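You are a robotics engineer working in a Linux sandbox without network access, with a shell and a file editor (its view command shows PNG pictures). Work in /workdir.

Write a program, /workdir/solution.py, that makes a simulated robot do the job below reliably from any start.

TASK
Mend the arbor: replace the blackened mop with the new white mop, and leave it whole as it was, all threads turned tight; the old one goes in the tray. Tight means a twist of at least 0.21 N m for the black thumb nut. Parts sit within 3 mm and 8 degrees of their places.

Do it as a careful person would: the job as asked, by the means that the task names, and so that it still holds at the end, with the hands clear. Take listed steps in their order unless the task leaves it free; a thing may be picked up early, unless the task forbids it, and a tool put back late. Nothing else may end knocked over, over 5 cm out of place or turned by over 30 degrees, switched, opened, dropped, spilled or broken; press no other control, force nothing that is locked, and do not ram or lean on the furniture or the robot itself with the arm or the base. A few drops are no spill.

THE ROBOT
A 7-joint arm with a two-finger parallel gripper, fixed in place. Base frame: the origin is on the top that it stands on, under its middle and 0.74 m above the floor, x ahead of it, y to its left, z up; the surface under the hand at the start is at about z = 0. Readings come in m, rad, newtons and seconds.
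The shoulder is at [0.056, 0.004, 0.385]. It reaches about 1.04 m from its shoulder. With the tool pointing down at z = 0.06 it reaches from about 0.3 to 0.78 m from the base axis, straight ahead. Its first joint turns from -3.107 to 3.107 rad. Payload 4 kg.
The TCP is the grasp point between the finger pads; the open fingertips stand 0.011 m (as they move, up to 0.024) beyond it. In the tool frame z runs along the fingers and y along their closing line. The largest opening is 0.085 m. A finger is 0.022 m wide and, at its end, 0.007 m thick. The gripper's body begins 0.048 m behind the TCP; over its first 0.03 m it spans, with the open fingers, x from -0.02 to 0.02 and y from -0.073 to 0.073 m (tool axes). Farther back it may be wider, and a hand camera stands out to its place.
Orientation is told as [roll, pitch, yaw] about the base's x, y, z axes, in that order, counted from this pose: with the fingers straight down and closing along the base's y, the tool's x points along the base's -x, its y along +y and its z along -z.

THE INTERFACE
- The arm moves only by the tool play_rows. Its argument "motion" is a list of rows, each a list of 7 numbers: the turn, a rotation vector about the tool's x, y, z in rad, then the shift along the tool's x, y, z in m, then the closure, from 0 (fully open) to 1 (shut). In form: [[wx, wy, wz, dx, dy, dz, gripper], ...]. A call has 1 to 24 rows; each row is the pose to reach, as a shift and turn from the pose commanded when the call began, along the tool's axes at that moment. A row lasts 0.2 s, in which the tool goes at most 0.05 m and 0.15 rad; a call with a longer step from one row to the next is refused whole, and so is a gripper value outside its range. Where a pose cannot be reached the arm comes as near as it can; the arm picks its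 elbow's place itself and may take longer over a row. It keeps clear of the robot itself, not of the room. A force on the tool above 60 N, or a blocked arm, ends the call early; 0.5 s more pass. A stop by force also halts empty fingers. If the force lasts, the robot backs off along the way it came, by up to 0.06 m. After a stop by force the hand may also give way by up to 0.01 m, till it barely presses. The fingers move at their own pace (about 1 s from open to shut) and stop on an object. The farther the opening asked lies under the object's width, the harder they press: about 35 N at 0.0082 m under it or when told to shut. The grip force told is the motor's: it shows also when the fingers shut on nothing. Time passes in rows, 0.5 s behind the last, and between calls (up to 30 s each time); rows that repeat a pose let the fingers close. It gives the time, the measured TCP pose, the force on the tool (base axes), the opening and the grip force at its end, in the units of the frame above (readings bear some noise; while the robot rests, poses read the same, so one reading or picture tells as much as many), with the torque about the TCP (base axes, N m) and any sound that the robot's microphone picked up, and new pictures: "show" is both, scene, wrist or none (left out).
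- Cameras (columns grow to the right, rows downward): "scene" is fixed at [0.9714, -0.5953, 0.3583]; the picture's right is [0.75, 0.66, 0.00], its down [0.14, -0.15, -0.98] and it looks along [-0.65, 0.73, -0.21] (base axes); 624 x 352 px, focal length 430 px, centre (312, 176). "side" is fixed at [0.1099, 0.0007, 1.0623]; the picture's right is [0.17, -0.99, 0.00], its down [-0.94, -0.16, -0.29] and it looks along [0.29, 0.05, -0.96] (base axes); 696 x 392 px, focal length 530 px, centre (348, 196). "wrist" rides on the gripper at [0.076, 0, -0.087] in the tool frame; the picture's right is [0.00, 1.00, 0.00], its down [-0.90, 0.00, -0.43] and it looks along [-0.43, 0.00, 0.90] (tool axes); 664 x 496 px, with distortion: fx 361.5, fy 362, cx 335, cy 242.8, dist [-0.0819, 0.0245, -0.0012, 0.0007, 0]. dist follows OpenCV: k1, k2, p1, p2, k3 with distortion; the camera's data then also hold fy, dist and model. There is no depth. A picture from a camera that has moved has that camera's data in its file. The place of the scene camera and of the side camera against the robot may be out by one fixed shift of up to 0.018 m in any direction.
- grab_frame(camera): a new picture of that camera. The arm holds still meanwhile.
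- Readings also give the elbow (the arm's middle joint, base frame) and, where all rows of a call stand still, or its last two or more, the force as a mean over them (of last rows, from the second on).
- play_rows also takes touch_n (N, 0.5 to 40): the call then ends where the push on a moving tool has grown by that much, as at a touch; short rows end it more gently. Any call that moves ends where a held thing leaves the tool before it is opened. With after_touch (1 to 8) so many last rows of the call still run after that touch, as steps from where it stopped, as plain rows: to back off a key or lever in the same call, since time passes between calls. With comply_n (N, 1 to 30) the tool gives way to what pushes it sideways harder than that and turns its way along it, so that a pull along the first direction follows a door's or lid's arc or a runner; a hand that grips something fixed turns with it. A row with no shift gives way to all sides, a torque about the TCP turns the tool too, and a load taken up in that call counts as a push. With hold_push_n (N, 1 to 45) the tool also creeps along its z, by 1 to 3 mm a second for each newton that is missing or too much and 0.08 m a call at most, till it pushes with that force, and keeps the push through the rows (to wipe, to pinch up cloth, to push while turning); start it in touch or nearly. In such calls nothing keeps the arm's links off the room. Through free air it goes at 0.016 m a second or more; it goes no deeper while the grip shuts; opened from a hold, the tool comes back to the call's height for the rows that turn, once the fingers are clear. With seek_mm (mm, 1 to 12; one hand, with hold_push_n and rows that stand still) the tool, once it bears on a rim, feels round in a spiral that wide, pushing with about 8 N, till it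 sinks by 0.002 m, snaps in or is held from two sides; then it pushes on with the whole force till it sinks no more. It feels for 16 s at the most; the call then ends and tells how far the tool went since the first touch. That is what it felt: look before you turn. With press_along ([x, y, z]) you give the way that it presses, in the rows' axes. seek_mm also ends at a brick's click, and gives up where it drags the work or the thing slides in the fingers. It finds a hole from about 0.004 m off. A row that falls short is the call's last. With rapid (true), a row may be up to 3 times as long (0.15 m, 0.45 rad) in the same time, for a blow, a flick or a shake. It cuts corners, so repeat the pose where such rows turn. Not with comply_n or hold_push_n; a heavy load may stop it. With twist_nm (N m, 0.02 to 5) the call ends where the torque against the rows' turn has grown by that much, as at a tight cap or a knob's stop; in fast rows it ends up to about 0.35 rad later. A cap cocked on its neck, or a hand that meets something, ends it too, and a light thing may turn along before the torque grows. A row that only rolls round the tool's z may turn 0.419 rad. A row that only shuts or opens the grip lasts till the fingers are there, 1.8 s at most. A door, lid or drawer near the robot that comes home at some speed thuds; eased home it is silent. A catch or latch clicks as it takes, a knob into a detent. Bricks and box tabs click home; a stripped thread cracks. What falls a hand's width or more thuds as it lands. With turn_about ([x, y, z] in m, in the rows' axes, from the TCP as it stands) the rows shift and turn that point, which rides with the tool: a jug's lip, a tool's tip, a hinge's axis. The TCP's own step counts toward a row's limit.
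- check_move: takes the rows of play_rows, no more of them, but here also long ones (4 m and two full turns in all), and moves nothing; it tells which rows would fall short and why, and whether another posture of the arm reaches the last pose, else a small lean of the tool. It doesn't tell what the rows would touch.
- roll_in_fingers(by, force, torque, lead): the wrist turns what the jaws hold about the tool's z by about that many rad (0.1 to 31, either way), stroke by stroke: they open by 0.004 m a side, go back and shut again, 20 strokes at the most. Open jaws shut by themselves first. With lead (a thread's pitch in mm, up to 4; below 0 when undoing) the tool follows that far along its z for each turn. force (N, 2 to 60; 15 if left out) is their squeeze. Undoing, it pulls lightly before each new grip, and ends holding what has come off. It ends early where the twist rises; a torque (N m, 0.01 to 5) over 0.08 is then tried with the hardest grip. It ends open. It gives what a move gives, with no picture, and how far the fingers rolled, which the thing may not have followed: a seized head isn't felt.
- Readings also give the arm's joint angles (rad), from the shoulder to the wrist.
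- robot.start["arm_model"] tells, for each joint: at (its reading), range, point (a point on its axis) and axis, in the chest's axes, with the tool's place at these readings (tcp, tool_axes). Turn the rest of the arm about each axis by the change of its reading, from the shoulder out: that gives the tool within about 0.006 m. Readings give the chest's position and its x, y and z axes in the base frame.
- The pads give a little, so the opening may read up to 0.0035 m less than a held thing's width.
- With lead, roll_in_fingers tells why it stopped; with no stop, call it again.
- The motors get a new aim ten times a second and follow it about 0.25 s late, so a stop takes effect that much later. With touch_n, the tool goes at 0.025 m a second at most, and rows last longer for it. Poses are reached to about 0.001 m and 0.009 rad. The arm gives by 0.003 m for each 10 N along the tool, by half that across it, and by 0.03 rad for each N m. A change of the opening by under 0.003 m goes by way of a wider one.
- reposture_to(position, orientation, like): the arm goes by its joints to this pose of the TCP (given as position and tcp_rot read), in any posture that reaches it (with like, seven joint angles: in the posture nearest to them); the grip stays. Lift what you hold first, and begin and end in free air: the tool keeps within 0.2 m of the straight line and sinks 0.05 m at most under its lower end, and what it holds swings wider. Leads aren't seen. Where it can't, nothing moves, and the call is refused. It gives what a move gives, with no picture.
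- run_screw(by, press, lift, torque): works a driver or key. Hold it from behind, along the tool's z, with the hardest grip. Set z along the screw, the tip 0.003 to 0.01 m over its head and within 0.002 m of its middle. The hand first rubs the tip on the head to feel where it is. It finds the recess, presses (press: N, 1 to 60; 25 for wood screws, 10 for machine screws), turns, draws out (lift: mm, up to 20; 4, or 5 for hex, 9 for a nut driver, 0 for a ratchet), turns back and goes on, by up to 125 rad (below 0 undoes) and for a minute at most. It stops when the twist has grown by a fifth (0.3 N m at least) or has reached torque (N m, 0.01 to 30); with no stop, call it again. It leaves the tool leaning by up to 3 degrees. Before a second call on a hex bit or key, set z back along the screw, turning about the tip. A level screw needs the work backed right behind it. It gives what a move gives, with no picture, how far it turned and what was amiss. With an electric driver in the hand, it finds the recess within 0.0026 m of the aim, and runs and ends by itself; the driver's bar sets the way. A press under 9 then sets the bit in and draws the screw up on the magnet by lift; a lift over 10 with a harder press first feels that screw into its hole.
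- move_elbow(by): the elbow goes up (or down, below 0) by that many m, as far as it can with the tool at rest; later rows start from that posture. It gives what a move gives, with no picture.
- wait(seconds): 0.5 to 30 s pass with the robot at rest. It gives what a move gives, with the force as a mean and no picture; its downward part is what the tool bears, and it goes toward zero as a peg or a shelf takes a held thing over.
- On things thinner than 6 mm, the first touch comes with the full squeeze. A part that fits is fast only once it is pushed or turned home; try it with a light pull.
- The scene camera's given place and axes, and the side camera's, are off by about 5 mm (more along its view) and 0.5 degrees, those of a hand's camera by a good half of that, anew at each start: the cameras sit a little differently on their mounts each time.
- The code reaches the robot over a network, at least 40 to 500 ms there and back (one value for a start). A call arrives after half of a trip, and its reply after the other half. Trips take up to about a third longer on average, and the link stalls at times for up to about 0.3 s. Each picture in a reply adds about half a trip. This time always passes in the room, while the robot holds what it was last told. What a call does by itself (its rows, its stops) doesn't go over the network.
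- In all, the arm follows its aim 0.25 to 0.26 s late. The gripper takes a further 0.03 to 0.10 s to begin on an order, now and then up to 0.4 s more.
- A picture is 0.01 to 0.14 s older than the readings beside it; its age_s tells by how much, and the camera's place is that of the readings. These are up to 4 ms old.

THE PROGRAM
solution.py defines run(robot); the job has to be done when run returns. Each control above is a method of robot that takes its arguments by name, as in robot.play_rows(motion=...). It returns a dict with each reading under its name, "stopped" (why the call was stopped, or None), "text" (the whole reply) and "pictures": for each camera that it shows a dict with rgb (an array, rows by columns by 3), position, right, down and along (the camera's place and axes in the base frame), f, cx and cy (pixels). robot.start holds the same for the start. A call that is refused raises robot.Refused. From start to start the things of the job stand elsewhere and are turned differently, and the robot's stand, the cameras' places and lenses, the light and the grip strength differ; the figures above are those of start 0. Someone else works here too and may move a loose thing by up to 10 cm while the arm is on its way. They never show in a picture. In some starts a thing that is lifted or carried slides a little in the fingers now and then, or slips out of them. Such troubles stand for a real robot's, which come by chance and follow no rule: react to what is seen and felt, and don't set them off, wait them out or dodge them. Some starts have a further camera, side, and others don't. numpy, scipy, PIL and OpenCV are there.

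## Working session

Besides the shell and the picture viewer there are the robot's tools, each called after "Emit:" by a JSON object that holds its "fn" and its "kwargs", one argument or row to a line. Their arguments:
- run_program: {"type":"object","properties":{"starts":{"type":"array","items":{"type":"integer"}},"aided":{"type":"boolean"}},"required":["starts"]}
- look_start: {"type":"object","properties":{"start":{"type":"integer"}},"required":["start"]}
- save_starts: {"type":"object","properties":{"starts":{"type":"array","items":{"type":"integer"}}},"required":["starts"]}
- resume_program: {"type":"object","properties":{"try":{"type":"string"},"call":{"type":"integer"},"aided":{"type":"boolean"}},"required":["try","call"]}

Start 0 reads:
time: 0.0
position: [0.4453, -0.0522, 0.4478]
tcp_rot: [0.0, -0.002, 0.0]
wrist_force: [0.4, 0.1, 0.6]
moment: [0.01, 0.02, -0.03]
width: 0.0852
grip_force: 0.1
joint angles: [-2.4, -0.695, -1.377, 1.494, -0.695, 1.752, -2.213]
elbow: [0.2549, 0.1941, 0.7015]
chest position: [0.0002, 0.0001, 0.3847]
chest axes: [[1.0, -0.0002, 0.0], [0.0002, 1.0, 0.0], [0.0, 0.0, 1.0]]
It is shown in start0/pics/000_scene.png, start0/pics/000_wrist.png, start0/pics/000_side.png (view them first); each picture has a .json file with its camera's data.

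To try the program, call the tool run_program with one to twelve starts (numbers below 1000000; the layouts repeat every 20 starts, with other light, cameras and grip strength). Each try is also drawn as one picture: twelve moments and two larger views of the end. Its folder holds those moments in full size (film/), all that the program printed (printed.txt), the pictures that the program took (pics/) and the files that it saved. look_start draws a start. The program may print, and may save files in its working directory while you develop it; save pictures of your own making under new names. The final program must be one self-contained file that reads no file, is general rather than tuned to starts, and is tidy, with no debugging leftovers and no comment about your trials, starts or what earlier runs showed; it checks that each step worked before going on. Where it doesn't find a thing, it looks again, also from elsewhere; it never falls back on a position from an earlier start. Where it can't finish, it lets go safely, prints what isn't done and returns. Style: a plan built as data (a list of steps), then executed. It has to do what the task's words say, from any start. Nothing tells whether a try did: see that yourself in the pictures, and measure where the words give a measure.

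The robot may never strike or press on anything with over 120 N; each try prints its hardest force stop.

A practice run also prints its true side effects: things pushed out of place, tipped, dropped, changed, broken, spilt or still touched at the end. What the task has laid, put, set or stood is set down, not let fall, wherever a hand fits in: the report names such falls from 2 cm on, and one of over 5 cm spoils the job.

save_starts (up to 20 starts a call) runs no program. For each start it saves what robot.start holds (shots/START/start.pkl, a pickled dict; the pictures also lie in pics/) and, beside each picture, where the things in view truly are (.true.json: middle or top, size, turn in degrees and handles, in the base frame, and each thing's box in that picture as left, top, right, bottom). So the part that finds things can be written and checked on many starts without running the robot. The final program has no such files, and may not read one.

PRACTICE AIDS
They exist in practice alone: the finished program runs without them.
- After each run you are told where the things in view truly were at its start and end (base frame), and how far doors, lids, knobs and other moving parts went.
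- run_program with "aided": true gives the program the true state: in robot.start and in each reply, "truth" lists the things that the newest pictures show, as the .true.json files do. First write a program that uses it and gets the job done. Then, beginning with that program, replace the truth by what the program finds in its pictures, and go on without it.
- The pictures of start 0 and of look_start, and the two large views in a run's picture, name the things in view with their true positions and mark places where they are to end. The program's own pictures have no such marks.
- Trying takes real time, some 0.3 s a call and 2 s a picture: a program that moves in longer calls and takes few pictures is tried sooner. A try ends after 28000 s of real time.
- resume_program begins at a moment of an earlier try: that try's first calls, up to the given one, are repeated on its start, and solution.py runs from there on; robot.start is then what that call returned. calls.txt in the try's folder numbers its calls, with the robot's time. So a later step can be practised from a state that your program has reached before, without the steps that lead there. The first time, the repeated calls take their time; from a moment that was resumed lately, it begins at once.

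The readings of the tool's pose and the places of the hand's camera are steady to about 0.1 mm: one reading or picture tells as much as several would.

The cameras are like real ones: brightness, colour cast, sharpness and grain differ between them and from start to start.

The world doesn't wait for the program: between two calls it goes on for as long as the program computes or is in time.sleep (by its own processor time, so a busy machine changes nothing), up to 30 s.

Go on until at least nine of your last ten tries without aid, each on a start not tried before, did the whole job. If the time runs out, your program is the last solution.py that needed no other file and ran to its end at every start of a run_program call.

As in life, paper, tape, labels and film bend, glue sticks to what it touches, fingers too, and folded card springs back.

```bash
cd /workdir; ls -laR . | head -50; cat start0/pics/*.json
```

```text
.:
total 16
drwxr-xr-x  4 agent agent 4096 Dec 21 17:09 .
drwxr-xr-x 22 root  root  4096 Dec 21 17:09 ..
drwxr-xr-x  2 agent agent 4096 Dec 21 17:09 pics
drwxr-xr-x  3 agent agent 4096 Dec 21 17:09 start0

./pics:
total 8
drwxr-xr-x 2 agent agent 4096 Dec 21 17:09 .
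drwxr-xr-x 4 agent agent 4096 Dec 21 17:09 ..

./start0:
total 12
drwxr-xr-x 3 agent agent 4096 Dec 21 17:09 .
drwxr-xr-x 4 agent agent 4096 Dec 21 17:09 ..
drwxr-xr-x 2 agent agent 4096 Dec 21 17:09 pics

./start0/pics:
total 988
drwxr-xr-x 2 agent agent   4096 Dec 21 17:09 .
drwxr-xr-x 3 agent agent   4096 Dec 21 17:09 ..
-rw-r--r-- 1 agent agent    198 Jan  1  1970 000_scene.json
-rw-r--r-- 1 agent agent 285561 Jan  1  1970 000_scene.png
-rw-r--r-- 1 agent agent    195 Jan  1  1970 000_side.json
-rw-r--r-- 1 agent agent 329126 Jan  1  1970 000_side.png
-rw-r--r-- 1 agent agent    274 Jan  1  1970 000_wrist.json
-rw-r--r-- 1 agent agent 368874 Jan  1  1970 000_wrist.png
{"position": [0.9714, -0.5953, 0.3583], "right": [0.7485, 0.6631, 0.0], "down": [0.1363, -0.1539, -0.9786], "along": [-0.6489, 0.7325, -0.2056], "f": 430.4, "cx": 312.0, "cy": 176.0, "age_s": 0.074}{"position": [0.1099, 0.0007, 1.0623], "right": [0.165, -0.9863, 0.0], "down": [-0.9437, -0.1578, -0.2907], "along": [0.2868, 0.048, -0.9568], "f": 530.3, "cx": 348.0, "cy": 196.0, "age_s": 0.08}{"position": [0.3701, -0.052, 0.5337], "right": [-0.0007, 1.0, 0.0001], "down": [0.9019, 0.0006, 0.4318], "along": [0.4318, 0.0004, -0.9019], "f": 361.5, "cx": 335.0, "cy": 242.8, "fy": 362.0, "dist": [-0.0819, 0.0245, -0.0012, 0.0007, 0], "model": "radial", "age_s": 0.039}
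```

View /workdir/start0/pics/000_scene.png

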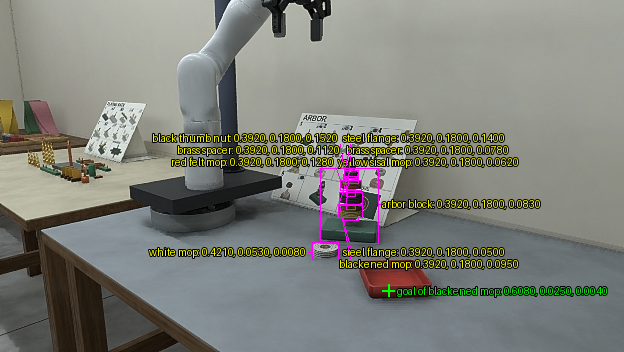

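View /workdir/start0/pics/000_wrist.png

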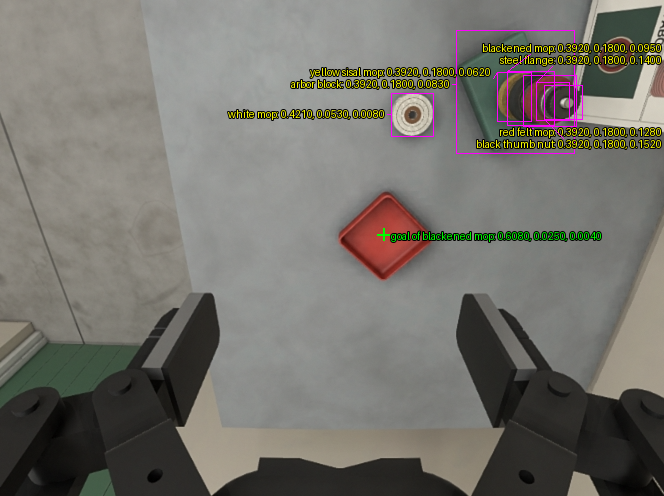

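View /workdir/start0/pics/000_side.png

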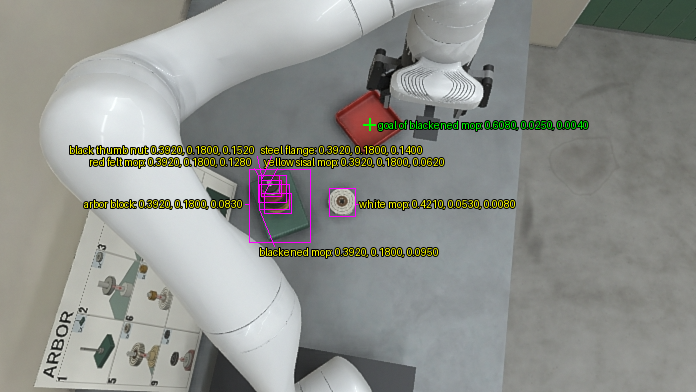

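Emit:
{"fn": "save_starts", "kwargs": {
  "starts": [0,1,2,3,4,5,6,7,8,9,10,11,12,13,14,15,16,17,18,19]
}}

```text
shots/0: start.pkl, pics/000_scene.true.json, pics/000_wrist.true.json, pics/000_side.true.json
shots/1: start.pkl, pics/000_scene.true.json, pics/000_wrist.true.json, pics/000_side.true.json
shots/2: start.pkl, pics/000_scene.true.json, pics/000_wrist.true.json, pics/000_side.true.json
shots/3: start.pkl, pics/000_scene.true.json, pics/000_wrist.true.json, pics/000_side.true.json
shots/4: start.pkl, pics/000_scene.true.json, pics/000_wrist.true.json, pics/000_side.true.json
shots/5: start.pkl, pics/000_scene.true.json, pics/000_wrist.true.json, pics/000_side.true.json
shots/6: start.pkl, pics/000_scene.true.json, pics/000_wrist.true.json, pics/000_side.true.json
shots/7: start.pkl, pics/000_scene.true.json, pics/000_wrist.true.json, pics/000_side.true.json
shots/8: start.pkl, pics/000_scene.true.json, pics/000_wrist.true.json, pics/000_side.true.json
shots/9: start.pkl, pics/000_scene.true.json, pics/000_wrist.true.json, pics/000_side.true.json
shots/10: start.pkl, pics/000_scene.true.json, pics/000_wrist.true.json, pics/000_side.true.json
shots/11: start.pkl, pics/000_scene.true.json, pics/000_wrist.true.json, pics/000_side.true.json
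shots/12: start.pkl, pics/000_scene.true.json, pics/000_wrist.true.json, pics/000_side.true.json
shots/13: start.pkl, pics/000_scene.true.json, pics/000_wrist.true.json, pics/000_side.true.json
shots/14: start.pkl, pics/000_scene.true.json, pics/000_wrist.true.json, pics/000_side.true.json
shots/15: start.pkl, pics/000_scene.true.json, pics/000_wrist.true.json, pics/000_side.true.json
shots/16: start.pkl, pics/000_scene.true.json, pics/000_wrist.true.json, pics/000_side.true.json
shots/17: start.pkl, pics/000_scene.true.json, pics/000_wrist.true.json, pics/000_side.true.json
shots/18: start.pkl, pics/000_scene.true.json, pics/000_wrist.true.json, pics/000_side.true.json
shots/19: start.pkl, pics/000_scene.true.json, pics/000_wrist.true.json, pics/000_side.true.json
```

```bash
cd /workdir; ls -R shots | head -30; nproc; free -g; python3 -c "import cv2,scipy,numpy;print(cv2.__version__,scipy.__version__,numpy.__version__)"; pip list 2>/dev/null
```

```text
shots:
0
1
10
11
12
13
14
15
16
17
18
19
2
3
4
5
6
7
8
9

shots/0:
pics
start.pkl

shots/0/pics:
000_scene.json
000_scene.png
000_scene.true.json
2
               total        used        free      shared  buff/cache   available
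Mem:               3           0           3           0           0           3
Swap:              0           0           0
4.12.0 1.16.1 2.3.5
```

```bash
cd /workdir; cat shots/0/pics/000_wrist.true.json; echo; python3 -c "
import pickle,json
s=pickle.load(open('shots/0/start.pkl','rb'))
for k,v in s.items():
    if k=='pictures':
        for c,p in v.items(): print(c,{a:(b if a!='rgb' else b.shape) for a,b in p.items()})
    else: print(k,v)
"
```

```text
{"time_s": 0.0, "things": [{"name": "arbor block", "centre": [0.392, 0.18, 0.083], "size": [0.13, 0.09, 0.166], "yaw": 30.0, "tilt": 0, "foot_top_z": [0.0, 0.166], "box": [456, 30, 574, 153]}, {"name": "steel flange", "centre": [0.392, 0.18, 0.05], "size": [0.036, 0.034, 0.01], "yaw": 30.0, "tilt": 0, "foot_top_z": [0.045, 0.055]}, {"name": "yellow sisal mop", "centre": [0.392, 0.18, 0.062], "size": [0.056, 0.056, 0.014], "yaw": 30.0, "tilt": 0, "foot_top_z": [0.055, 0.069], "box": [497, 72, 531, 121]}, {"name": "brass spacer", "centre": [0.392, 0.18, 0.078], "size": [0.022, 0.021, 0.018], "yaw": 30.0, "tilt": 0, "foot_top_z": [0.069, 0.087]}, {"name": "white mop", "centre": [0.421, 0.053, 0.008], "size": [0.056, 0.056, 0.016], "yaw": 167.0, "tilt": 0, "foot_top_z": [0.0, 0.016], "box": [391, 93, 433, 136]}, {"name": "brass spacer", "centre": [0.392, 0.18, 0.112], "size": [0.022, 0.021, 0.018], "yaw": 30.0, "tilt": 0, "foot_top_z": [0.103, 0.121]}, {"name": "red felt mop", "centre": [0.392, 0.18, 0.128], "size": [0.05, 0.05, 0.014], "yaw": 30.0, "tilt": 0, "foot_top_z": [0.121, 0.135], "box": [523, 75, 576, 126]}, {"name": "steel flange", "centre": [0.392, 0.18, 0.14], "size": [0.036, 0.034, 0.01], "yaw": 30.0, "tilt": 0, "foot_top_z": [0.135, 0.145], "box": [536, 82, 569, 120]}, {"name": "black thumb nut", "centre":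 [0.392, 0.18, 0.152], "size": [0.031, 0.031, 0.014], "yaw": 30.0, "tilt": 0, "foot_top_z": [0.145, 0.159], "box": [544, 85, 582, 119]}, {"name": "blackened mop", "centre": [0.392, 0.18, 0.095], "size": [0.056, 0.056, 0.016], "yaw": 30.0, "tilt": 0, "foot_top_z": [0.087, 0.103], "box": [507, 71, 554, 125]}, {"name": "scrap", "top": [0.608, 0.025, 0.004], "size": [0.104, 0.104], "yaw": -44.0}]}
stopped None
text time: 0.0
position: [0.4453, -0.0522, 0.4478]
tcp_rot: [0.0, -0.002, 0.0]
wrist_force: [0.4, 0.1, 0.6]
moment: [0.01, 0.02, -0.03]
width: 0.0852
grip_force: 0.1
joint angles: [-2.4, -0.695, -1.377, 1.494, -0.695, 1.752, -2.213]
elbow: [0.2549, 0.1941, 0.7015]
chest position: [0.0002, 0.0001, 0.3847]
chest axes: [[1.0, -0.0002, 0.0], [0.0002, 1.0, 0.0], [0.0, 0.0, 1.0]]
time 0.0
position [0.4453, -0.0522, 0.4478]
tcp_rot [0.0, -0.002, 0.0]
wrist_force [0.4, 0.1, 0.6]
moment [0.01, 0.02, -0.03]
width 0.0852
grip_force 0.1
joint angles [-2.4, -0.695, -1.377, 1.494, -0.695, 1.752, -2.213]
elbow [0.2549, 0.1941, 0.7015]
chest position [0.0002, 0.0001, 0.3847]
chest axes [[1.0, -0.0002, 0.0], [0.0002, 1.0, 0.0], [0.0, 0.0, 1.0]]
scene {'position': array([ 0.9714, -0.5953,  0.3583]), 'right': array([0.7485, 0.6631, 0.    ]), 'down': array([ 0.1363, -0.1539, -0.9786]), 'along': array([-0.6489,  0.7325, -0.2056]), 'f': 430.4, 'cx': 312.0, 'cy': 176.0, 'age_s': 0.074, 'rgb': (352, 624, 3)}
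wrist {'position': array([ 0.3701, -0.052 ,  0.5337]), 'right': array([-7.e-04,  1.e+00,  1.e-04]), 'down': array([9.019e-01, 6.000e-04, 4.318e-01]), 'along': array([ 4.318e-01,  4.000e-04, -9.019e-01]), 'f': 361.5, 'cx': 335.0, 'cy': 242.8, 'fy': 362.0, 'dist': array([-0.0819,  0.0245, -0.0012,  0.0007,  0.    ]), 'model': 'radial', 'age_s': 0.039, 'rgb': (496, 664, 3)}
side {'position': array([1.0990e-01, 7.0000e-04, 1.0623e+00]), 'right': array([ 0.165 , -0.9863,  0.    ]), 'down': array([-0.9437, -0.1578, -0.2907]), 'along': array([ 0.2868,  0.048 , -0.9568]), 'f': 530.3, 'cx': 348.0, 'cy': 196.0, 'age_s': 0.08, 'rgb': (392, 696, 3)}
arm_model {'at': [-2.3993, -0.69482, -1.37689, 1.49365, -0.69412, 1.75231, -2.21238], 'range': [[-3.05433, 3.05433], [-2.19911, 2.19911], [-3.05433, 3.05433], [0.03491, 2.53073], [-3.05433, 3.05433], [-2.04204, 2.04204], [-3.05433, 3.05433]], 'point': [[0.06, 0.0, -0.1283], [0.0564, 0.004, 0.0], [0.1513, 0.0997, 0.1616], [0.2549, 0.1931, 0.3192], [0.3821, 0.0314, 0.3532], [0.4446, -0.0519, 0.3725], [0.4451, -0.052, 0.205]], 'axis': [[0.0, 0.0, 1.0], [0.676, -0.7369, 0.0], [-0.4718, -0.4328, -0.7681], [0.6857, 0.3676, -0.6283], [-0.589, 0.7874, -0.1822], [0.8006, 0.5991, 0.001], [-0.0018, 0.0008, 1.0]], 'slides': [False, False, False, False, False, False, False], 'tcp': [0.4453, -0.0521, 0.063], 'tool_axes': [[-1.0, -0.0009, -0.0018], [-0.0009, 1.0, -0.0008], [0.0018, -0.0008, -1.0]]}
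```

```bash
cd /workdir; python3 -c "
import pickle,json,glob
for i in range(20):
    s=pickle.load(open(f'shots/{i}/start.pkl','rb'))
    th={}
    L=[]
    for f in glob.glob(f'shots/{i}/pics/*.true.json'):
        for t in json.load(open(f))['things']:
            k=(t['name'],tuple(t.get('centre',t.get('top'))))
            th[k]=t
    print('==',i,s['position'],s['tcp_rot'],list(s['pictures']),s['chest position'])
    for k,t in sorted(th.items(),key=lambda kv:(kv[0][1][0],kv[0][1][2])):
        print('   ',t['name'],k[1],t['size'],t['yaw'],t.get('foot_top_z'))
"
```

```text
== 0 [0.4453, -0.0522, 0.4478] [0.0, -0.002, 0.0] ['scene', 'wrist', 'side'] [0.0002, 0.0001, 0.3847]
    steel flange (0.392, 0.18, 0.05) [0.036, 0.034, 0.01] 30.0 [0.045, 0.055]
    yellow sisal mop (0.392, 0.18, 0.062) [0.056, 0.056, 0.014] 30.0 [0.055, 0.069]
    brass spacer (0.392, 0.18, 0.078) [0.022, 0.021, 0.018] 30.0 [0.069, 0.087]
    arbor block (0.392, 0.18, 0.083) [0.13, 0.09, 0.166] 30.0 [0.0, 0.166]
    blackened mop (0.392, 0.18, 0.095) [0.056, 0.056, 0.016] 30.0 [0.087, 0.103]
    brass spacer (0.392, 0.18, 0.112) [0.022, 0.021, 0.018] 30.0 [0.103, 0.121]
    red felt mop (0.392, 0.18, 0.128) [0.05, 0.05, 0.014] 30.0 [0.121, 0.135]
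    steel flange (0.392, 0.18, 0.14) [0.036, 0.034, 0.01] 30.0 [0.135, 0.145]
    black thumb nut (0.392, 0.18, 0.152) [0.031, 0.031, 0.014] 30.0 [0.145, 0.159]
    white mop (0.421, 0.053, 0.008) [0.056, 0.056, 0.016] 167.0 [0.0, 0.016]
    scrap (0.608, 0.025, 0.004) [0.104, 0.104] -44.0 None
== 1 [0.4633, 0.1427, 0.456] [0.002, -0.002, 0.0] ['scene', 'wrist', 'side'] [-0.0001, 0.0, 0.3847]
    scrap (0.413, 0.236, 0.004) [0.104, 0.104] 170.0 None
    white mop (0.487, 0.064, 0.008) [0.056, 0.056, 0.016] -157.0 [0.0, 0.016]
    steel flange (0.646, 0.097, 0.05) [0.036, 0.034, 0.01] 177.0 [0.045, 0.055]
    yellow sisal mop (0.646, 0.097, 0.062) [0.056, 0.056, 0.014] 177.0 [0.055, 0.069]
    brass spacer (0.646, 0.097, 0.078) [0.022, 0.021, 0.018] 177.0 [0.069, 0.087]
    arbor block (0.646, 0.097, 0.083) [0.13, 0.09, 0.166] 177.0 [0.0, 0.166]
    blackened mop (0.646, 0.097, 0.095) [0.056, 0.056, 0.016] 177.0 [0.087, 0.103]
    brass spacer (0.646, 0.097, 0.112) [0.022, 0.021, 0.018] 177.0 [0.103, 0.121]
    red felt mop (0.646, 0.097, 0.128) [0.05, 0.05, 0.014] 177.0 [0.121, 0.135]
    steel flange (0.646, 0.097, 0.14) [0.036, 0.034, 0.01] 177.0 [0.135, 0.145]
    black thumb nut (0.646, 0.097, 0.152) [0.031, 0.031, 0.014] 177.0 [0.145, 0.159]
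== 2 [0.483, 0.2492, 0.3513] [0.0, 0.0, 0.0] ['scene', 'wrist', 'side'] [0.0001, -0.0, 0.3847]
    arbor leaflet (0.282, 0.256, 0.133) [0.42, 0.193, 0.265] -15.0 [0.0, 0.265]
    white mop (0.525, 0.0, 0.008) [0.056, 0.056, 0.016] 116.0 [0.0, 0.016]
    steel flange (0.633, 0.14, 0.05) [0.036, 0.034, 0.01] 60.0 [0.045, 0.055]
    yellow sisal mop (0.633, 0.14, 0.062) [0.056, 0.056, 0.014] 60.0 [0.055, 0.069]
    brass spacer (0.633, 0.14, 0.078) [0.022, 0.021, 0.018] 60.0 [0.069, 0.087]
    arbor block (0.633, 0.14, 0.083) [0.13, 0.09, 0.166] 60.0 [0.0, 0.166]
    blackened mop (0.633, 0.14, 0.095) [0.056, 0.056, 0.016] 60.0 [0.087, 0.103]
    brass spacer (0.633, 0.14, 0.112) [0.022, 0.021, 0.018] 60.0 [0.103, 0.121]
    red felt mop (0.633, 0.14, 0.128) [0.05, 0.05, 0.014] 60.0 [0.121, 0.135]
    steel flange (0.633, 0.14, 0.14) [0.036, 0.034, 0.01] 60.0 [0.135, 0.145]
    black thumb nut (0.633, 0.14, 0.152) [0.031, 0.031, 0.014] 60.0 [0.145, 0.159]
    scrap (0.834, 0.108, 0.004) [0.104, 0.104] 22.0 None
== 3 [0.1544, 0.4331, 0.3924] [0.0, 0.0, 0.0] ['scene', 'wrist', 'side'] [0.0, -0.0001, 0.3847]
    scrap (0.084, 0.31, 0.004) [0.104, 0.104] -139.0 None
    tray (0.084, 0.31, 0.013) [0.11, 0.11, 0.025] -139.0 [0.0, 0.025]
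    white mop (0.288, 0.392, 0.008) [0.056, 0.056, 0.016] 122.0 [0.0, 0.016]
    yellow sisal mop (0.441, 0.499, 0.062) [0.056, 0.056, 0.014] 178.0 [0.055, 0.069]
    arbor block (0.441, 0.499, 0.083) [0.13, 0.09, 0.166] 178.0 [0.0, 0.166]
    blackened mop (0.441, 0.499, 0.095) [0.056, 0.056, 0.016] 178.0 [0.087, 0.103]
    brass spacer (0.441, 0.499, 0.112) [0.022, 0.021, 0.018] 178.0 [0.103, 0.121]
    red felt mop (0.441, 0.499, 0.128) [0.05, 0.05, 0.014] 178.0 [0.121, 0.135]
    steel flange (0.441, 0.499, 0.14) [0.036, 0.034, 0.01] 178.0 [0.135, 0.145]
    black thumb nut (0.441, 0.499, 0.152) [0.031, 0.031, 0.014] 178.0 [0.145, 0.159]
== 4 [0.1676, 0.4281, 0.3826] [0.0, 0.0, 0.0] ['scene', 'wrist', 'side'] [-0.0001, 0.0001, 0.3847]
    arbor leaflet (0.264, 0.55, 0.133) [0.42, 0.193, 0.265] 2.0 [0.0, 0.265]
    yellow sisal mop (0.442, 0.299, 0.062) [0.056, 0.056, 0.014] -28.0 [0.055, 0.069]
    brass spacer (0.442, 0.299, 0.078) [0.022, 0.021, 0.018] -28.0 [0.069, 0.087]
    arbor block (0.442, 0.299, 0.083) [0.13, 0.09, 0.166] -28.0 [0.0, 0.166]
    blackened mop (0.442, 0.299, 0.095) [0.056, 0.056, 0.016] -28.0 [0.087, 0.103]
    brass spacer (0.442, 0.299, 0.112) [0.022, 0.021, 0.018] -28.0 [0.103, 0.121]
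    red felt mop (0.442, 0.299, 0.128) [0.05, 0.05, 0.014] -28.0 [0.121, 0.135]
    steel flange (0.442, 0.299, 0.14) [0.036, 0.034, 0.01] -28.0 [0.135, 0.145]
    black thumb nut (0.442, 0.299, 0.152) [0.031, 0.031, 0.014] -28.0 [0.145, 0.159]
    white mop (0.584, 0.281, 0.008) [0.056, 0.056, 0.016] 13.0 [0.0, 0.016]
    scrap (0.661, 0.112, 0.004) [0.104, 0.104] -71.0 None
== 5 [0.4864, 0.1625, 0.3692] [0.0, 0.0, 0.0] ['scene', 'wrist', 'side'] [-0.0001, 0.0, 0.3849]
    arbor leaflet (0.36, 0.265, 0.133) [0.42, 0.193, 0.265] 10.0 [0.0, 0.265]
    yellow sisal mop (0.533, 0.034, 0.062) [0.056, 0.056, 0.014] -68.0 [0.055, 0.069]
    arbor block (0.533, 0.034, 0.083) [0.13, 0.09, 0.166] -68.0 [0.0, 0.166]
    blackened mop (0.533, 0.034, 0.095) [0.056, 0.056, 0.016] -68.0 [0.087, 0.103]
    brass spacer (0.533, 0.034, 0.112) [0.022, 0.021, 0.018] -68.0 [0.103, 0.121]
    red felt mop (0.533, 0.034, 0.128) [0.05, 0.05, 0.014] -68.0 [0.121, 0.135]
    steel flange (0.533, 0.034, 0.14) [0.036, 0.034, 0.01] -68.0 [0.135, 0.145]
    black thumb nut (0.533, 0.034, 0.152) [0.031, 0.031, 0.014] -68.0 [0.145, 0.159]
    white mop (0.694, -0.025, 0.008) [0.056, 0.056, 0.016] 17.0 [0.0, 0.016]
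    scrap (0.828, -0.026, 0.004) [0.104, 0.104] -31.0 None
== 6 [0.4557, -0.0637, 0.4441] [0.0, -0.002, -0.002] ['scene', 'wrist', 'side'] [-0.0001, -0.0001, 0.3847]
    yellow sisal mop (0.485, 0.028, 0.062) [0.056, 0.056, 0.014] 43.0 [0.055, 0.069]
    arbor block (0.485, 0.028, 0.083) [0.13, 0.09, 0.166] 43.0 [0.0, 0.166]
    blackened mop (0.485, 0.028, 0.095) [0.056, 0.056, 0.016] 43.0 [0.087, 0.103]
    brass spacer (0.485, 0.028, 0.112) [0.022, 0.021, 0.018] 43.0 [0.103, 0.121]
    red felt mop (0.485, 0.028, 0.128) [0.05, 0.05, 0.014] 43.0 [0.121, 0.135]
    steel flange (0.485, 0.028, 0.14) [0.036, 0.034, 0.01] 43.0 [0.135, 0.145]
    black thumb nut (0.485, 0.028, 0.152) [0.031, 0.031, 0.014] 43.0 [0.145, 0.159]
    white mop (0.655, -0.067, 0.008) [0.056, 0.056, 0.016] -112.0 [0.0, 0.016]
    scrap (0.851, -0.105, 0.004) [0.104, 0.104] -40.0 None
== 7 [0.4356, 0.0032, 0.3668] [0.0, -0.002, -0.002] ['scene', 'wrist', 'side'] [0.0, -0.0002, 0.3848]
    white mop (0.576, -0.049, 0.008) [0.056, 0.056, 0.016] -106.0 [0.0, 0.016]
    yellow sisal mop (0.593, 0.106, 0.062) [0.056, 0.056, 0.014] 13.0 [0.055, 0.069]
    arbor block (0.593, 0.106, 0.083) [0.13, 0.09, 0.166] 13.0 [0.0, 0.166]
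    blackened mop (0.593, 0.106, 0.095) [0.056, 0.056, 0.016] 13.0 [0.087, 0.103]
    brass spacer (0.593, 0.106, 0.112) [0.022, 0.021, 0.018] 13.0 [0.103, 0.121]
    red felt mop (0.593, 0.106, 0.128) [0.05, 0.05, 0.014] 13.0 [0.121, 0.135]
    steel flange (0.593, 0.106, 0.14) [0.036, 0.034, 0.01] 13.0 [0.135, 0.145]
    black thumb nut (0.593, 0.106, 0.152) [0.031, 0.031, 0.014] 13.0 [0.145, 0.159]
    scrap (0.773, 0.031, 0.004) [0.104, 0.104] -8.0 None
== 8 [0.4161, -0.2701, 0.3963] [0.0, 0.0, 0.0] ['scene', 'wrist', 'side'] [0.0001, -0.0001, 0.3848]
    steel flange (0.434, -0.152, 0.05) [0.036, 0.034, 0.01] -119.0 [0.045, 0.055]
    yellow sisal mop (0.434, -0.152, 0.062) [0.056, 0.056, 0.014] -119.0 [0.055, 0.069]
    brass spacer (0.434, -0.152, 0.078) [0.022, 0.021, 0.018] -119.0 [0.069, 0.087]
    arbor block (0.434, -0.152, 0.083) [0.13, 0.09, 0.166] -119.0 [0.0, 0.166]
    blackened mop (0.434, -0.152, 0.095) [0.056, 0.056, 0.016] -119.0 [0.087, 0.103]
    brass spacer (0.434, -0.152, 0.112) [0.022, 0.021, 0.018] -119.0 [0.103, 0.121]
    red felt mop (0.434, -0.152, 0.128) [0.05, 0.05, 0.014] -119.0 [0.121, 0.135]
    steel flange (0.434, -0.152, 0.14) [0.036, 0.034, 0.01] -119.0 [0.135, 0.145]
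    black thumb nut (0.434, -0.152, 0.152) [0.031, 0.031, 0.014] -119.0 [0.145, 0.159]
    white mop (0.514, -0.352, 0.008) [0.056, 0.056, 0.016] 36.0 [0.0, 0.016]
    scrap (0.704, -0.31, 0.004) [0.104, 0.104] -68.0 None
== 9 [0.3124, 0.3374, 0.3858] [0.0, 0.0, 0.0] ['scene', 'wrist', 'side'] [-0.0002, 0.0001, 0.3848]
    arbor leaflet (0.32, 0.549, 0.133) [0.42, 0.193, 0.265] 5.0 [0.0, 0.265]
    steel flange (0.503, 0.343, 0.05) [0.036, 0.034, 0.01] -24.0 [0.045, 0.055]
    yellow sisal mop (0.503, 0.343, 0.062) [0.056, 0.056, 0.014] -24.0 [0.055, 0.069]
    brass spacer (0.503, 0.343, 0.078) [0.022, 0.021, 0.018] -24.0 [0.069, 0.087]
    arbor block (0.503, 0.343, 0.083) [0.13, 0.09, 0.166] -24.0 [0.0, 0.166]
    blackened mop (0.503, 0.343, 0.095) [0.056, 0.056, 0.016] -24.0 [0.087, 0.103]
    brass spacer (0.503, 0.343, 0.112) [0.022, 0.021, 0.018] -24.0 [0.103, 0.121]
    red felt mop (0.503, 0.343, 0.128) [0.05, 0.05, 0.014] -24.0 [0.121, 0.135]
    steel flange (0.503, 0.343, 0.14) [0.036, 0.034, 0.01] -24.0 [0.135, 0.145]
    black thumb nut (0.503, 0.343, 0.152) [0.031, 0.031, 0.014] -24.0 [0.145, 0.159]
    white mop (0.574, 0.115, 0.008) [0.056, 0.056, 0.016] -37.0 [0.0, 0.016]
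    scrap (0.693, 0.339, 0.004) [0.104, 0.104] 8.0 None
== 10 [0.4434, -0.1206, 0.4477] [0.0, 0.0, 0.0] ['scene', 'wrist', 'side'] [-0.0, 0.0001, 0.3846]
    yellow sisal mop (0.43, 0.117, 0.062) [0.056, 0.056, 0.014] 15.0 [0.055, 0.069]
    arbor block (0.43, 0.117, 0.083) [0.13, 0.09, 0.166] 15.0 [0.0, 0.166]
    blackened mop (0.43, 0.117, 0.095) [0.056, 0.056, 0.016] 15.0 [0.087, 0.103]
    brass spacer (0.43, 0.117, 0.112) [0.022, 0.021, 0.018] 15.0 [0.103, 0.121]
    red felt mop (0.43, 0.117, 0.128) [0.05, 0.05, 0.014] 15.0 [0.121, 0.135]
    steel flange (0.43, 0.117, 0.14) [0.036, 0.034, 0.01] 15.0 [0.135, 0.145]
    black thumb nut (0.43, 0.117, 0.152) [0.031, 0.031, 0.014] 15.0 [0.145, 0.159]
    scrap (0.559, -0.14, 0.004) [0.104, 0.104] 76.0 None
    white mop (0.584, 0.007, 0.008) [0.056, 0.056, 0.016] -158.0 [0.0, 0.016]
== 11 [0.2474, 0.3878, 0.3772] [0.0, 0.0, 0.0] ['scene', 'wrist', 'side'] [-0.0002, 0.0001, 0.3846]
    scrap (0.424, 0.15, 0.004) [0.104, 0.104] 37.0 None
    white mop (0.547, -0.037, 0.008) [0.056, 0.056, 0.016] 25.0 [0.0, 0.016]
    steel flange (0.618, 0.233, 0.05) [0.036, 0.034, 0.01] -103.0 [0.045, 0.055]
    yellow sisal mop (0.618, 0.233, 0.062) [0.056, 0.056, 0.014] -103.0 [0.055, 0.069]
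    brass spacer (0.618, 0.233, 0.078) [0.022, 0.021, 0.018] -103.0 [0.069, 0.087]
    arbor block (0.618, 0.233, 0.083) [0.13, 0.09, 0.166] -103.0 [0.0, 0.166]
    blackened mop (0.618, 0.233, 0.095) [0.056, 0.056, 0.016] -103.0 [0.087, 0.103]
    brass spacer (0.618, 0.233, 0.112) [0.022, 0.021, 0.018] -103.0 [0.103, 0.121]
    red felt mop (0.618, 0.233, 0.128) [0.05, 0.05, 0.014] -103.0 [0.121, 0.135]
    steel flange (0.618, 0.233, 0.14) [0.036, 0.034, 0.01] -103.0 [0.135, 0.145]
    black thumb nut (0.618, 0.233, 0.152) [0.031, 0.031, 0.014] -103.0 [0.145, 0.159]
== 12 [0.5386, 0.0714, 0.3733] [0.0, 0.0, 0.0] ['scene', 'wrist', 'side'] [0.0001, -0.0, 0.3847]
    white mop (0.313, 0.402, 0.008) [0.056, 0.056, 0.016] 37.0 [0.0, 0.016]
    yellow sisal mop (0.372, 0.268, 0.062) [0.056, 0.056, 0.014] 22.0 [0.055, 0.069]
    arbor block (0.372, 0.268, 0.083) [0.13, 0.09, 0.166] 22.0 [0.0, 0.166]
    blackened mop (0.372, 0.268, 0.095) [0.056, 0.056, 0.016] 22.0 [0.087, 0.103]
    red felt mop (0.372, 0.268, 0.128) [0.05, 0.05, 0.014] 22.0 [0.121, 0.135]
    steel flange (0.372, 0.268, 0.14) [0.036, 0.034, 0.01] 22.0 [0.135, 0.145]
    black thumb nut (0.372, 0.268, 0.152) [0.031, 0.031, 0.014] 22.0 [0.145, 0.159]
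    scrap (0.563, 0.585, 0.004) [0.104, 0.104] 34.0 None
== 13 [0.4775, 0.1282, 0.4557] [0.0, 0.0, 0.0] ['scene', 'wrist', 'side'] [0.0001, -0.0002, 0.3847]
    scrap (0.405, 0.236, 0.004) [0.104, 0.104] 119.0 None
    white mop (0.5, 0.116, 0.008) [0.056, 0.056, 0.016] -71.0 [0.0, 0.016]
    yellow sisal mop (0.535, 0.352, 0.062) [0.056, 0.056, 0.014] -178.0 [0.055, 0.069]
    arbor block (0.535, 0.352, 0.083) [0.13, 0.09, 0.166] -178.0 [0.0, 0.166]
    blackened mop (0.535, 0.352, 0.095) [0.056, 0.056, 0.016] -178.0 [0.087, 0.103]
    brass spacer (0.535, 0.352, 0.112) [0.022, 0.021, 0.018] -178.0 [0.103, 0.121]
    red felt mop (0.535, 0.352, 0.128) [0.05, 0.05, 0.014] -178.0 [0.121, 0.135]
    steel flange (0.535, 0.352, 0.14) [0.036, 0.034, 0.01] -178.0 [0.135, 0.145]
    black thumb nut (0.535, 0.352, 0.152) [0.031, 0.031, 0.014] -178.0 [0.145, 0.159]
== 14 [0.4104, -0.0942, 0.4221] [0.0, -0.002, 0.0] ['scene', 'wrist', 'side'] [-0.0001, -0.0001, 0.3848]
    yellow sisal mop (0.521, 0.097, 0.062) [0.056, 0.056, 0.014] 28.0 [0.055, 0.069]
    arbor block (0.521, 0.097, 0.083) [0.13, 0.09, 0.166] 28.0 [0.0, 0.166]
    blackened mop (0.521, 0.097, 0.095) [0.056, 0.056, 0.016] 28.0 [0.087, 0.103]
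    brass spacer (0.521, 0.097, 0.112) [0.022, 0.021, 0.018] 28.0 [0.103, 0.121]
    red felt mop (0.521, 0.097, 0.128) [0.05, 0.05, 0.014] 28.0 [0.121, 0.135]
    steel flange (0.521, 0.097, 0.14) [0.036, 0.034, 0.01] 28.0 [0.135, 0.145]
    black thumb nut (0.521, 0.097, 0.152) [0.031, 0.031, 0.014] 28.0 [0.145, 0.159]
    white mop (0.636, -0.13, 0.008) [0.056, 0.056, 0.016] -20.0 [0.0, 0.016]
    scrap (0.718, 0.054, 0.004) [0.104, 0.104] 155.0 None
== 15 [0.332, 0.343, 0.4069] [0.0, 0.0, 0.0] ['scene', 'wrist', 'side'] [0.0, 0.0001, 0.3846]
    arbor leaflet (0.299, 0.394, 0.133) [0.42, 0.193, 0.265] 13.0 [0.0, 0.265]
    steel flange (0.619, 0.291, 0.05) [0.036, 0.034, 0.01] -20.0 [0.045, 0.055]
    yellow sisal mop (0.619, 0.291, 0.062) [0.056, 0.056, 0.014] -20.0 [0.055, 0.069]
    brass spacer (0.619, 0.291, 0.078) [0.022, 0.021, 0.018] -20.0 [0.069, 0.087]
    arbor block (0.619, 0.291, 0.083) [0.13, 0.09, 0.166] -20.0 [0.0, 0.166]
    blackened mop (0.619, 0.291, 0.095) [0.056, 0.056, 0.016] -20.0 [0.087, 0.103]
    brass spacer (0.619, 0.291, 0.112) [0.022, 0.021, 0.018] -20.0 [0.103, 0.121]
    red felt mop (0.619, 0.291, 0.128) [0.05, 0.05, 0.014] -20.0 [0.121, 0.135]
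    steel flange (0.619, 0.291, 0.14) [0.036, 0.034, 0.01] -20.0 [0.135, 0.145]
    black thumb nut (0.619, 0.291, 0.152) [0.031, 0.031, 0.014] -20.0 [0.145, 0.159]
    white mop (0.683, 0.062, 0.008) [0.056, 0.056, 0.016] 136.0 [0.0, 0.016]
    scrap (0.83, 0.196, 0.004) [0.104, 0.104] -18.0 None
== 16 [0.3898, 0.1725, 0.4022] [0.002, -0.002, 0.0] ['scene', 'wrist', 'side'] [-0.0001, 0.0, 0.3846]
    arbor leaflet (0.266, 0.375, 0.133) [0.42, 0.193, 0.265] 11.0 [0.0, 0.265]
    white mop (0.419, 0.194, 0.008) [0.056, 0.056, 0.016] -3.0 [0.0, 0.016]
    yellow sisal mop (0.452, 0.056, 0.062) [0.056, 0.056, 0.014] 41.0 [0.055, 0.069]
    brass spacer (0.452, 0.056, 0.078) [0.022, 0.021, 0.018] 41.0 [0.069, 0.087]
    arbor block (0.452, 0.056, 0.083) [0.13, 0.09, 0.166] 41.0 [0.0, 0.166]
    blackened mop (0.452, 0.056, 0.095) [0.056, 0.056, 0.016] 41.0 [0.087, 0.103]
    brass spacer (0.452, 0.056, 0.112) [0.022, 0.021, 0.018] 41.0 [0.103, 0.121]
    red felt mop (0.452, 0.056, 0.128) [0.05, 0.05, 0.014] 41.0 [0.121, 0.135]
    steel flange (0.452, 0.056, 0.14) [0.036, 0.034, 0.01] 41.0 [0.135, 0.145]
    black thumb nut (0.452, 0.056, 0.152) [0.031, 0.031, 0.014] 41.0 [0.145, 0.159]
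    scrap (0.727, 0.084, 0.004) [0.104, 0.104] -11.0 None
== 17 [0.4599, 0.0079, 0.4516] [0.0, 0.0, -0.001] ['scene', 'wrist', 'side'] [0.0, 0.0002, 0.3847]
    white mop (0.491, 0.126, 0.008) [0.056, 0.056, 0.016] 134.0 [0.0, 0.016]
    steel flange (0.498, 0.321, 0.05) [0.036, 0.034, 0.01] 21.0 [0.045, 0.055]
    yellow sisal mop (0.498, 0.321, 0.062) [0.056, 0.056, 0.014] 21.0 [0.055, 0.069]
    brass spacer (0.498, 0.321, 0.078) [0.022, 0.021, 0.018] 21.0 [0.069, 0.087]
    arbor block (0.498, 0.321, 0.083) [0.13, 0.09, 0.166] 21.0 [0.0, 0.166]
    blackened mop (0.498, 0.321, 0.095) [0.056, 0.056, 0.016] 21.0 [0.087, 0.103]
    brass spacer (0.498, 0.321, 0.112) [0.022, 0.021, 0.018] 21.0 [0.103, 0.121]
    red felt mop (0.498, 0.321, 0.128) [0.05, 0.05, 0.014] 21.0 [0.121, 0.135]
    steel flange (0.498, 0.321, 0.14) [0.036, 0.034, 0.01] 21.0 [0.135, 0.145]
    black thumb nut (0.498, 0.321, 0.152) [0.031, 0.031, 0.014] 21.0 [0.145, 0.159]
    scrap (0.537, -0.017, 0.004) [0.104, 0.104] 32.0 None
== 18 [0.2633, 0.3769, 0.402] [0.0, 0.0, 0.0] ['scene', 'wrist', 'side'] [0.0001, 0.0002, 0.3847]
    arbor leaflet (-0.01, 0.492, 0.133) [0.42, 0.193, 0.265] 40.0 [0.0, 0.265]
    white mop (0.209, 0.362, 0.008) [0.056, 0.056, 0.016] -127.0 [0.0, 0.016]
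    scrap (0.346, 0.498, 0.004) [0.104, 0.104] -121.0 None
    tray (0.346, 0.498, 0.013) [0.11, 0.11, 0.025] -121.0 [0.0, 0.025]
    steel flange (0.35, 0.284, 0.05) [0.036, 0.034, 0.01] 53.0 [0.045, 0.055]
    yellow sisal mop (0.35, 0.284, 0.062) [0.056, 0.056, 0.014] 53.0 [0.055, 0.069]
    brass spacer (0.35, 0.284, 0.078) [0.022, 0.021, 0.018] 53.0 [0.069, 0.087]
    arbor block (0.35, 0.284, 0.083) [0.13, 0.09, 0.166] 53.0 [0.0, 0.166]
    blackened mop (0.35, 0.284, 0.095) [0.056, 0.056, 0.016] 53.0 [0.087, 0.103]
    brass spacer (0.35, 0.284, 0.112) [0.022, 0.021, 0.018] 53.0 [0.103, 0.121]
    red felt mop (0.35, 0.284, 0.128) [0.05, 0.05, 0.014] 53.0 [0.121, 0.135]
    steel flange (0.35, 0.284, 0.14) [0.036, 0.034, 0.01] 53.0 [0.135, 0.145]
    black thumb nut (0.35, 0.284, 0.152) [0.031, 0.031, 0.014] 53.0 [0.145, 0.159]
== 19 [0.3969, 0.139, 0.3837] [0.0, 0.0, 0.0] ['scene', 'wrist', 'side'] [-0.0, -0.0002, 0.385]
    scrap (0.348, -0.095, 0.004) [0.104, 0.104] 169.0 None
    tray (0.348, -0.095, 0.013) [0.11, 0.11, 0.025] 169.0 [0.0, 0.025]
    white mop (0.371, 0.099, 0.008) [0.056, 0.056, 0.016] -134.0 [0.0, 0.016]
    yellow sisal mop (0.674, -0.091, 0.062) [0.056, 0.056, 0.014] 159.0 [0.055, 0.069]
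    brass spacer (0.674, -0.091, 0.078) [0.022, 0.021, 0.018] 159.0 [0.069, 0.087]
    arbor block (0.674, -0.091, 0.083) [0.13, 0.09, 0.166] 159.0 [0.0, 0.166]
    blackened mop (0.674, -0.091, 0.095) [0.056, 0.056, 0.016] 159.0 [0.087, 0.103]
    brass spacer (0.674, -0.091, 0.112) [0.022, 0.021, 0.018] 159.0 [0.103, 0.121]
    red felt mop (0.674, -0.091, 0.128) [0.05, 0.05, 0.014] 159.0 [0.121, 0.135]
    steel flange (0.674, -0.091, 0.14) [0.036, 0.034, 0.01] 159.0 [0.135, 0.145]
    black thumb nut (0.674, -0.091, 0.152) [0.031, 0.031, 0.014] 159.0 [0.145, 0.159]
```

```bash
cd /workdir; python3 -c "
import pickle,numpy as np,cv2
from PIL import Image
for cam,cols in (('wrist',4),('scene',4)):
    ims=[]
    for i in range(20):
        s=pickle.load(open(f'shots/{i}/start.pkl','rb'))
        im=s['pictures'][cam]['rgb'].copy()
        print(cam,i,im.shape,s['pictures'][cam]['f'])
        im=cv2.resize(im,(500,int(500*im.shape[0]/im.shape[1])),interpolation=cv2.INTER_AREA)
        cv2.putText(im,str(i),(5,25),0,0.8,(255,255,0),2)
        ims.append(im)
    h=max(i.shape[0] for i in ims)
    ims=[np.pad(i,((0,h-i.shape[0]),(0,0),(0,0))) for i in ims]
    M=np.vstack([np.hstack(ims[r*cols:(r+1)*cols]) for r in range(5)])
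    Image.fromarray(M).save(f'pics/all_{cam}.png')
"
```

```text
wrist 0 (496, 664, 3) 361.5
wrist 1 (496, 664, 3) 361.5
wrist 2 (496, 664, 3) 361.5
wrist 3 (496, 664, 3) 361.5
wrist 4 (496, 664, 3) 361.5
wrist 5 (496, 664, 3) 361.5
wrist 6 (496, 664, 3) 361.5
wrist 7 (496, 664, 3) 361.5
wrist 8 (496, 664, 3) 361.5
wrist 9 (496, 664, 3) 361.5
wrist 10 (496, 664, 3) 361.5
wrist 11 (496, 664, 3) 361.5
wrist 12 (496, 664, 3) 361.5
wrist 13 (496, 664, 3) 361.5
wrist 14 (496, 664, 3) 361.5
wrist 15 (496, 664, 3) 361.5
wrist 16 (496, 664, 3) 361.5
wrist 17 (496, 664, 3) 361.5
wrist 18 (496, 664, 3) 361.5
wrist 19 (496, 664, 3) 361.5
scene 0 (352, 624, 3) 430.4
scene 1 (352, 624, 3) 483.6
scene 2 (352, 624, 3) 483.6
scene 3 (352, 624, 3) 483.6
scene 4 (352, 624, 3) 410.0
scene 5 (352, 624, 3) 483.6
scene 6 (352, 624, 3) 377.1
scene 7 (352, 624, 3) 400.0
scene 8 (352, 624, 3) 474.2
scene 9 (352, 624, 3) 480.2
scene 10 (352, 624, 3) 380.1
scene 11 (352, 624, 3) 483.6
scene 12 (352, 624, 3) 432.6
scene 13 (352, 624, 3) 483.6
scene 14 (352, 624, 3) 483.6
scene 15 (352, 624, 3) 402.0
scene 16 (352, 624, 3) 375.0
scene 17 (352, 624, 3) 358.1
scene 18 (352, 624, 3) 449.2
scene 19 (352, 624, 3) 483.6
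```

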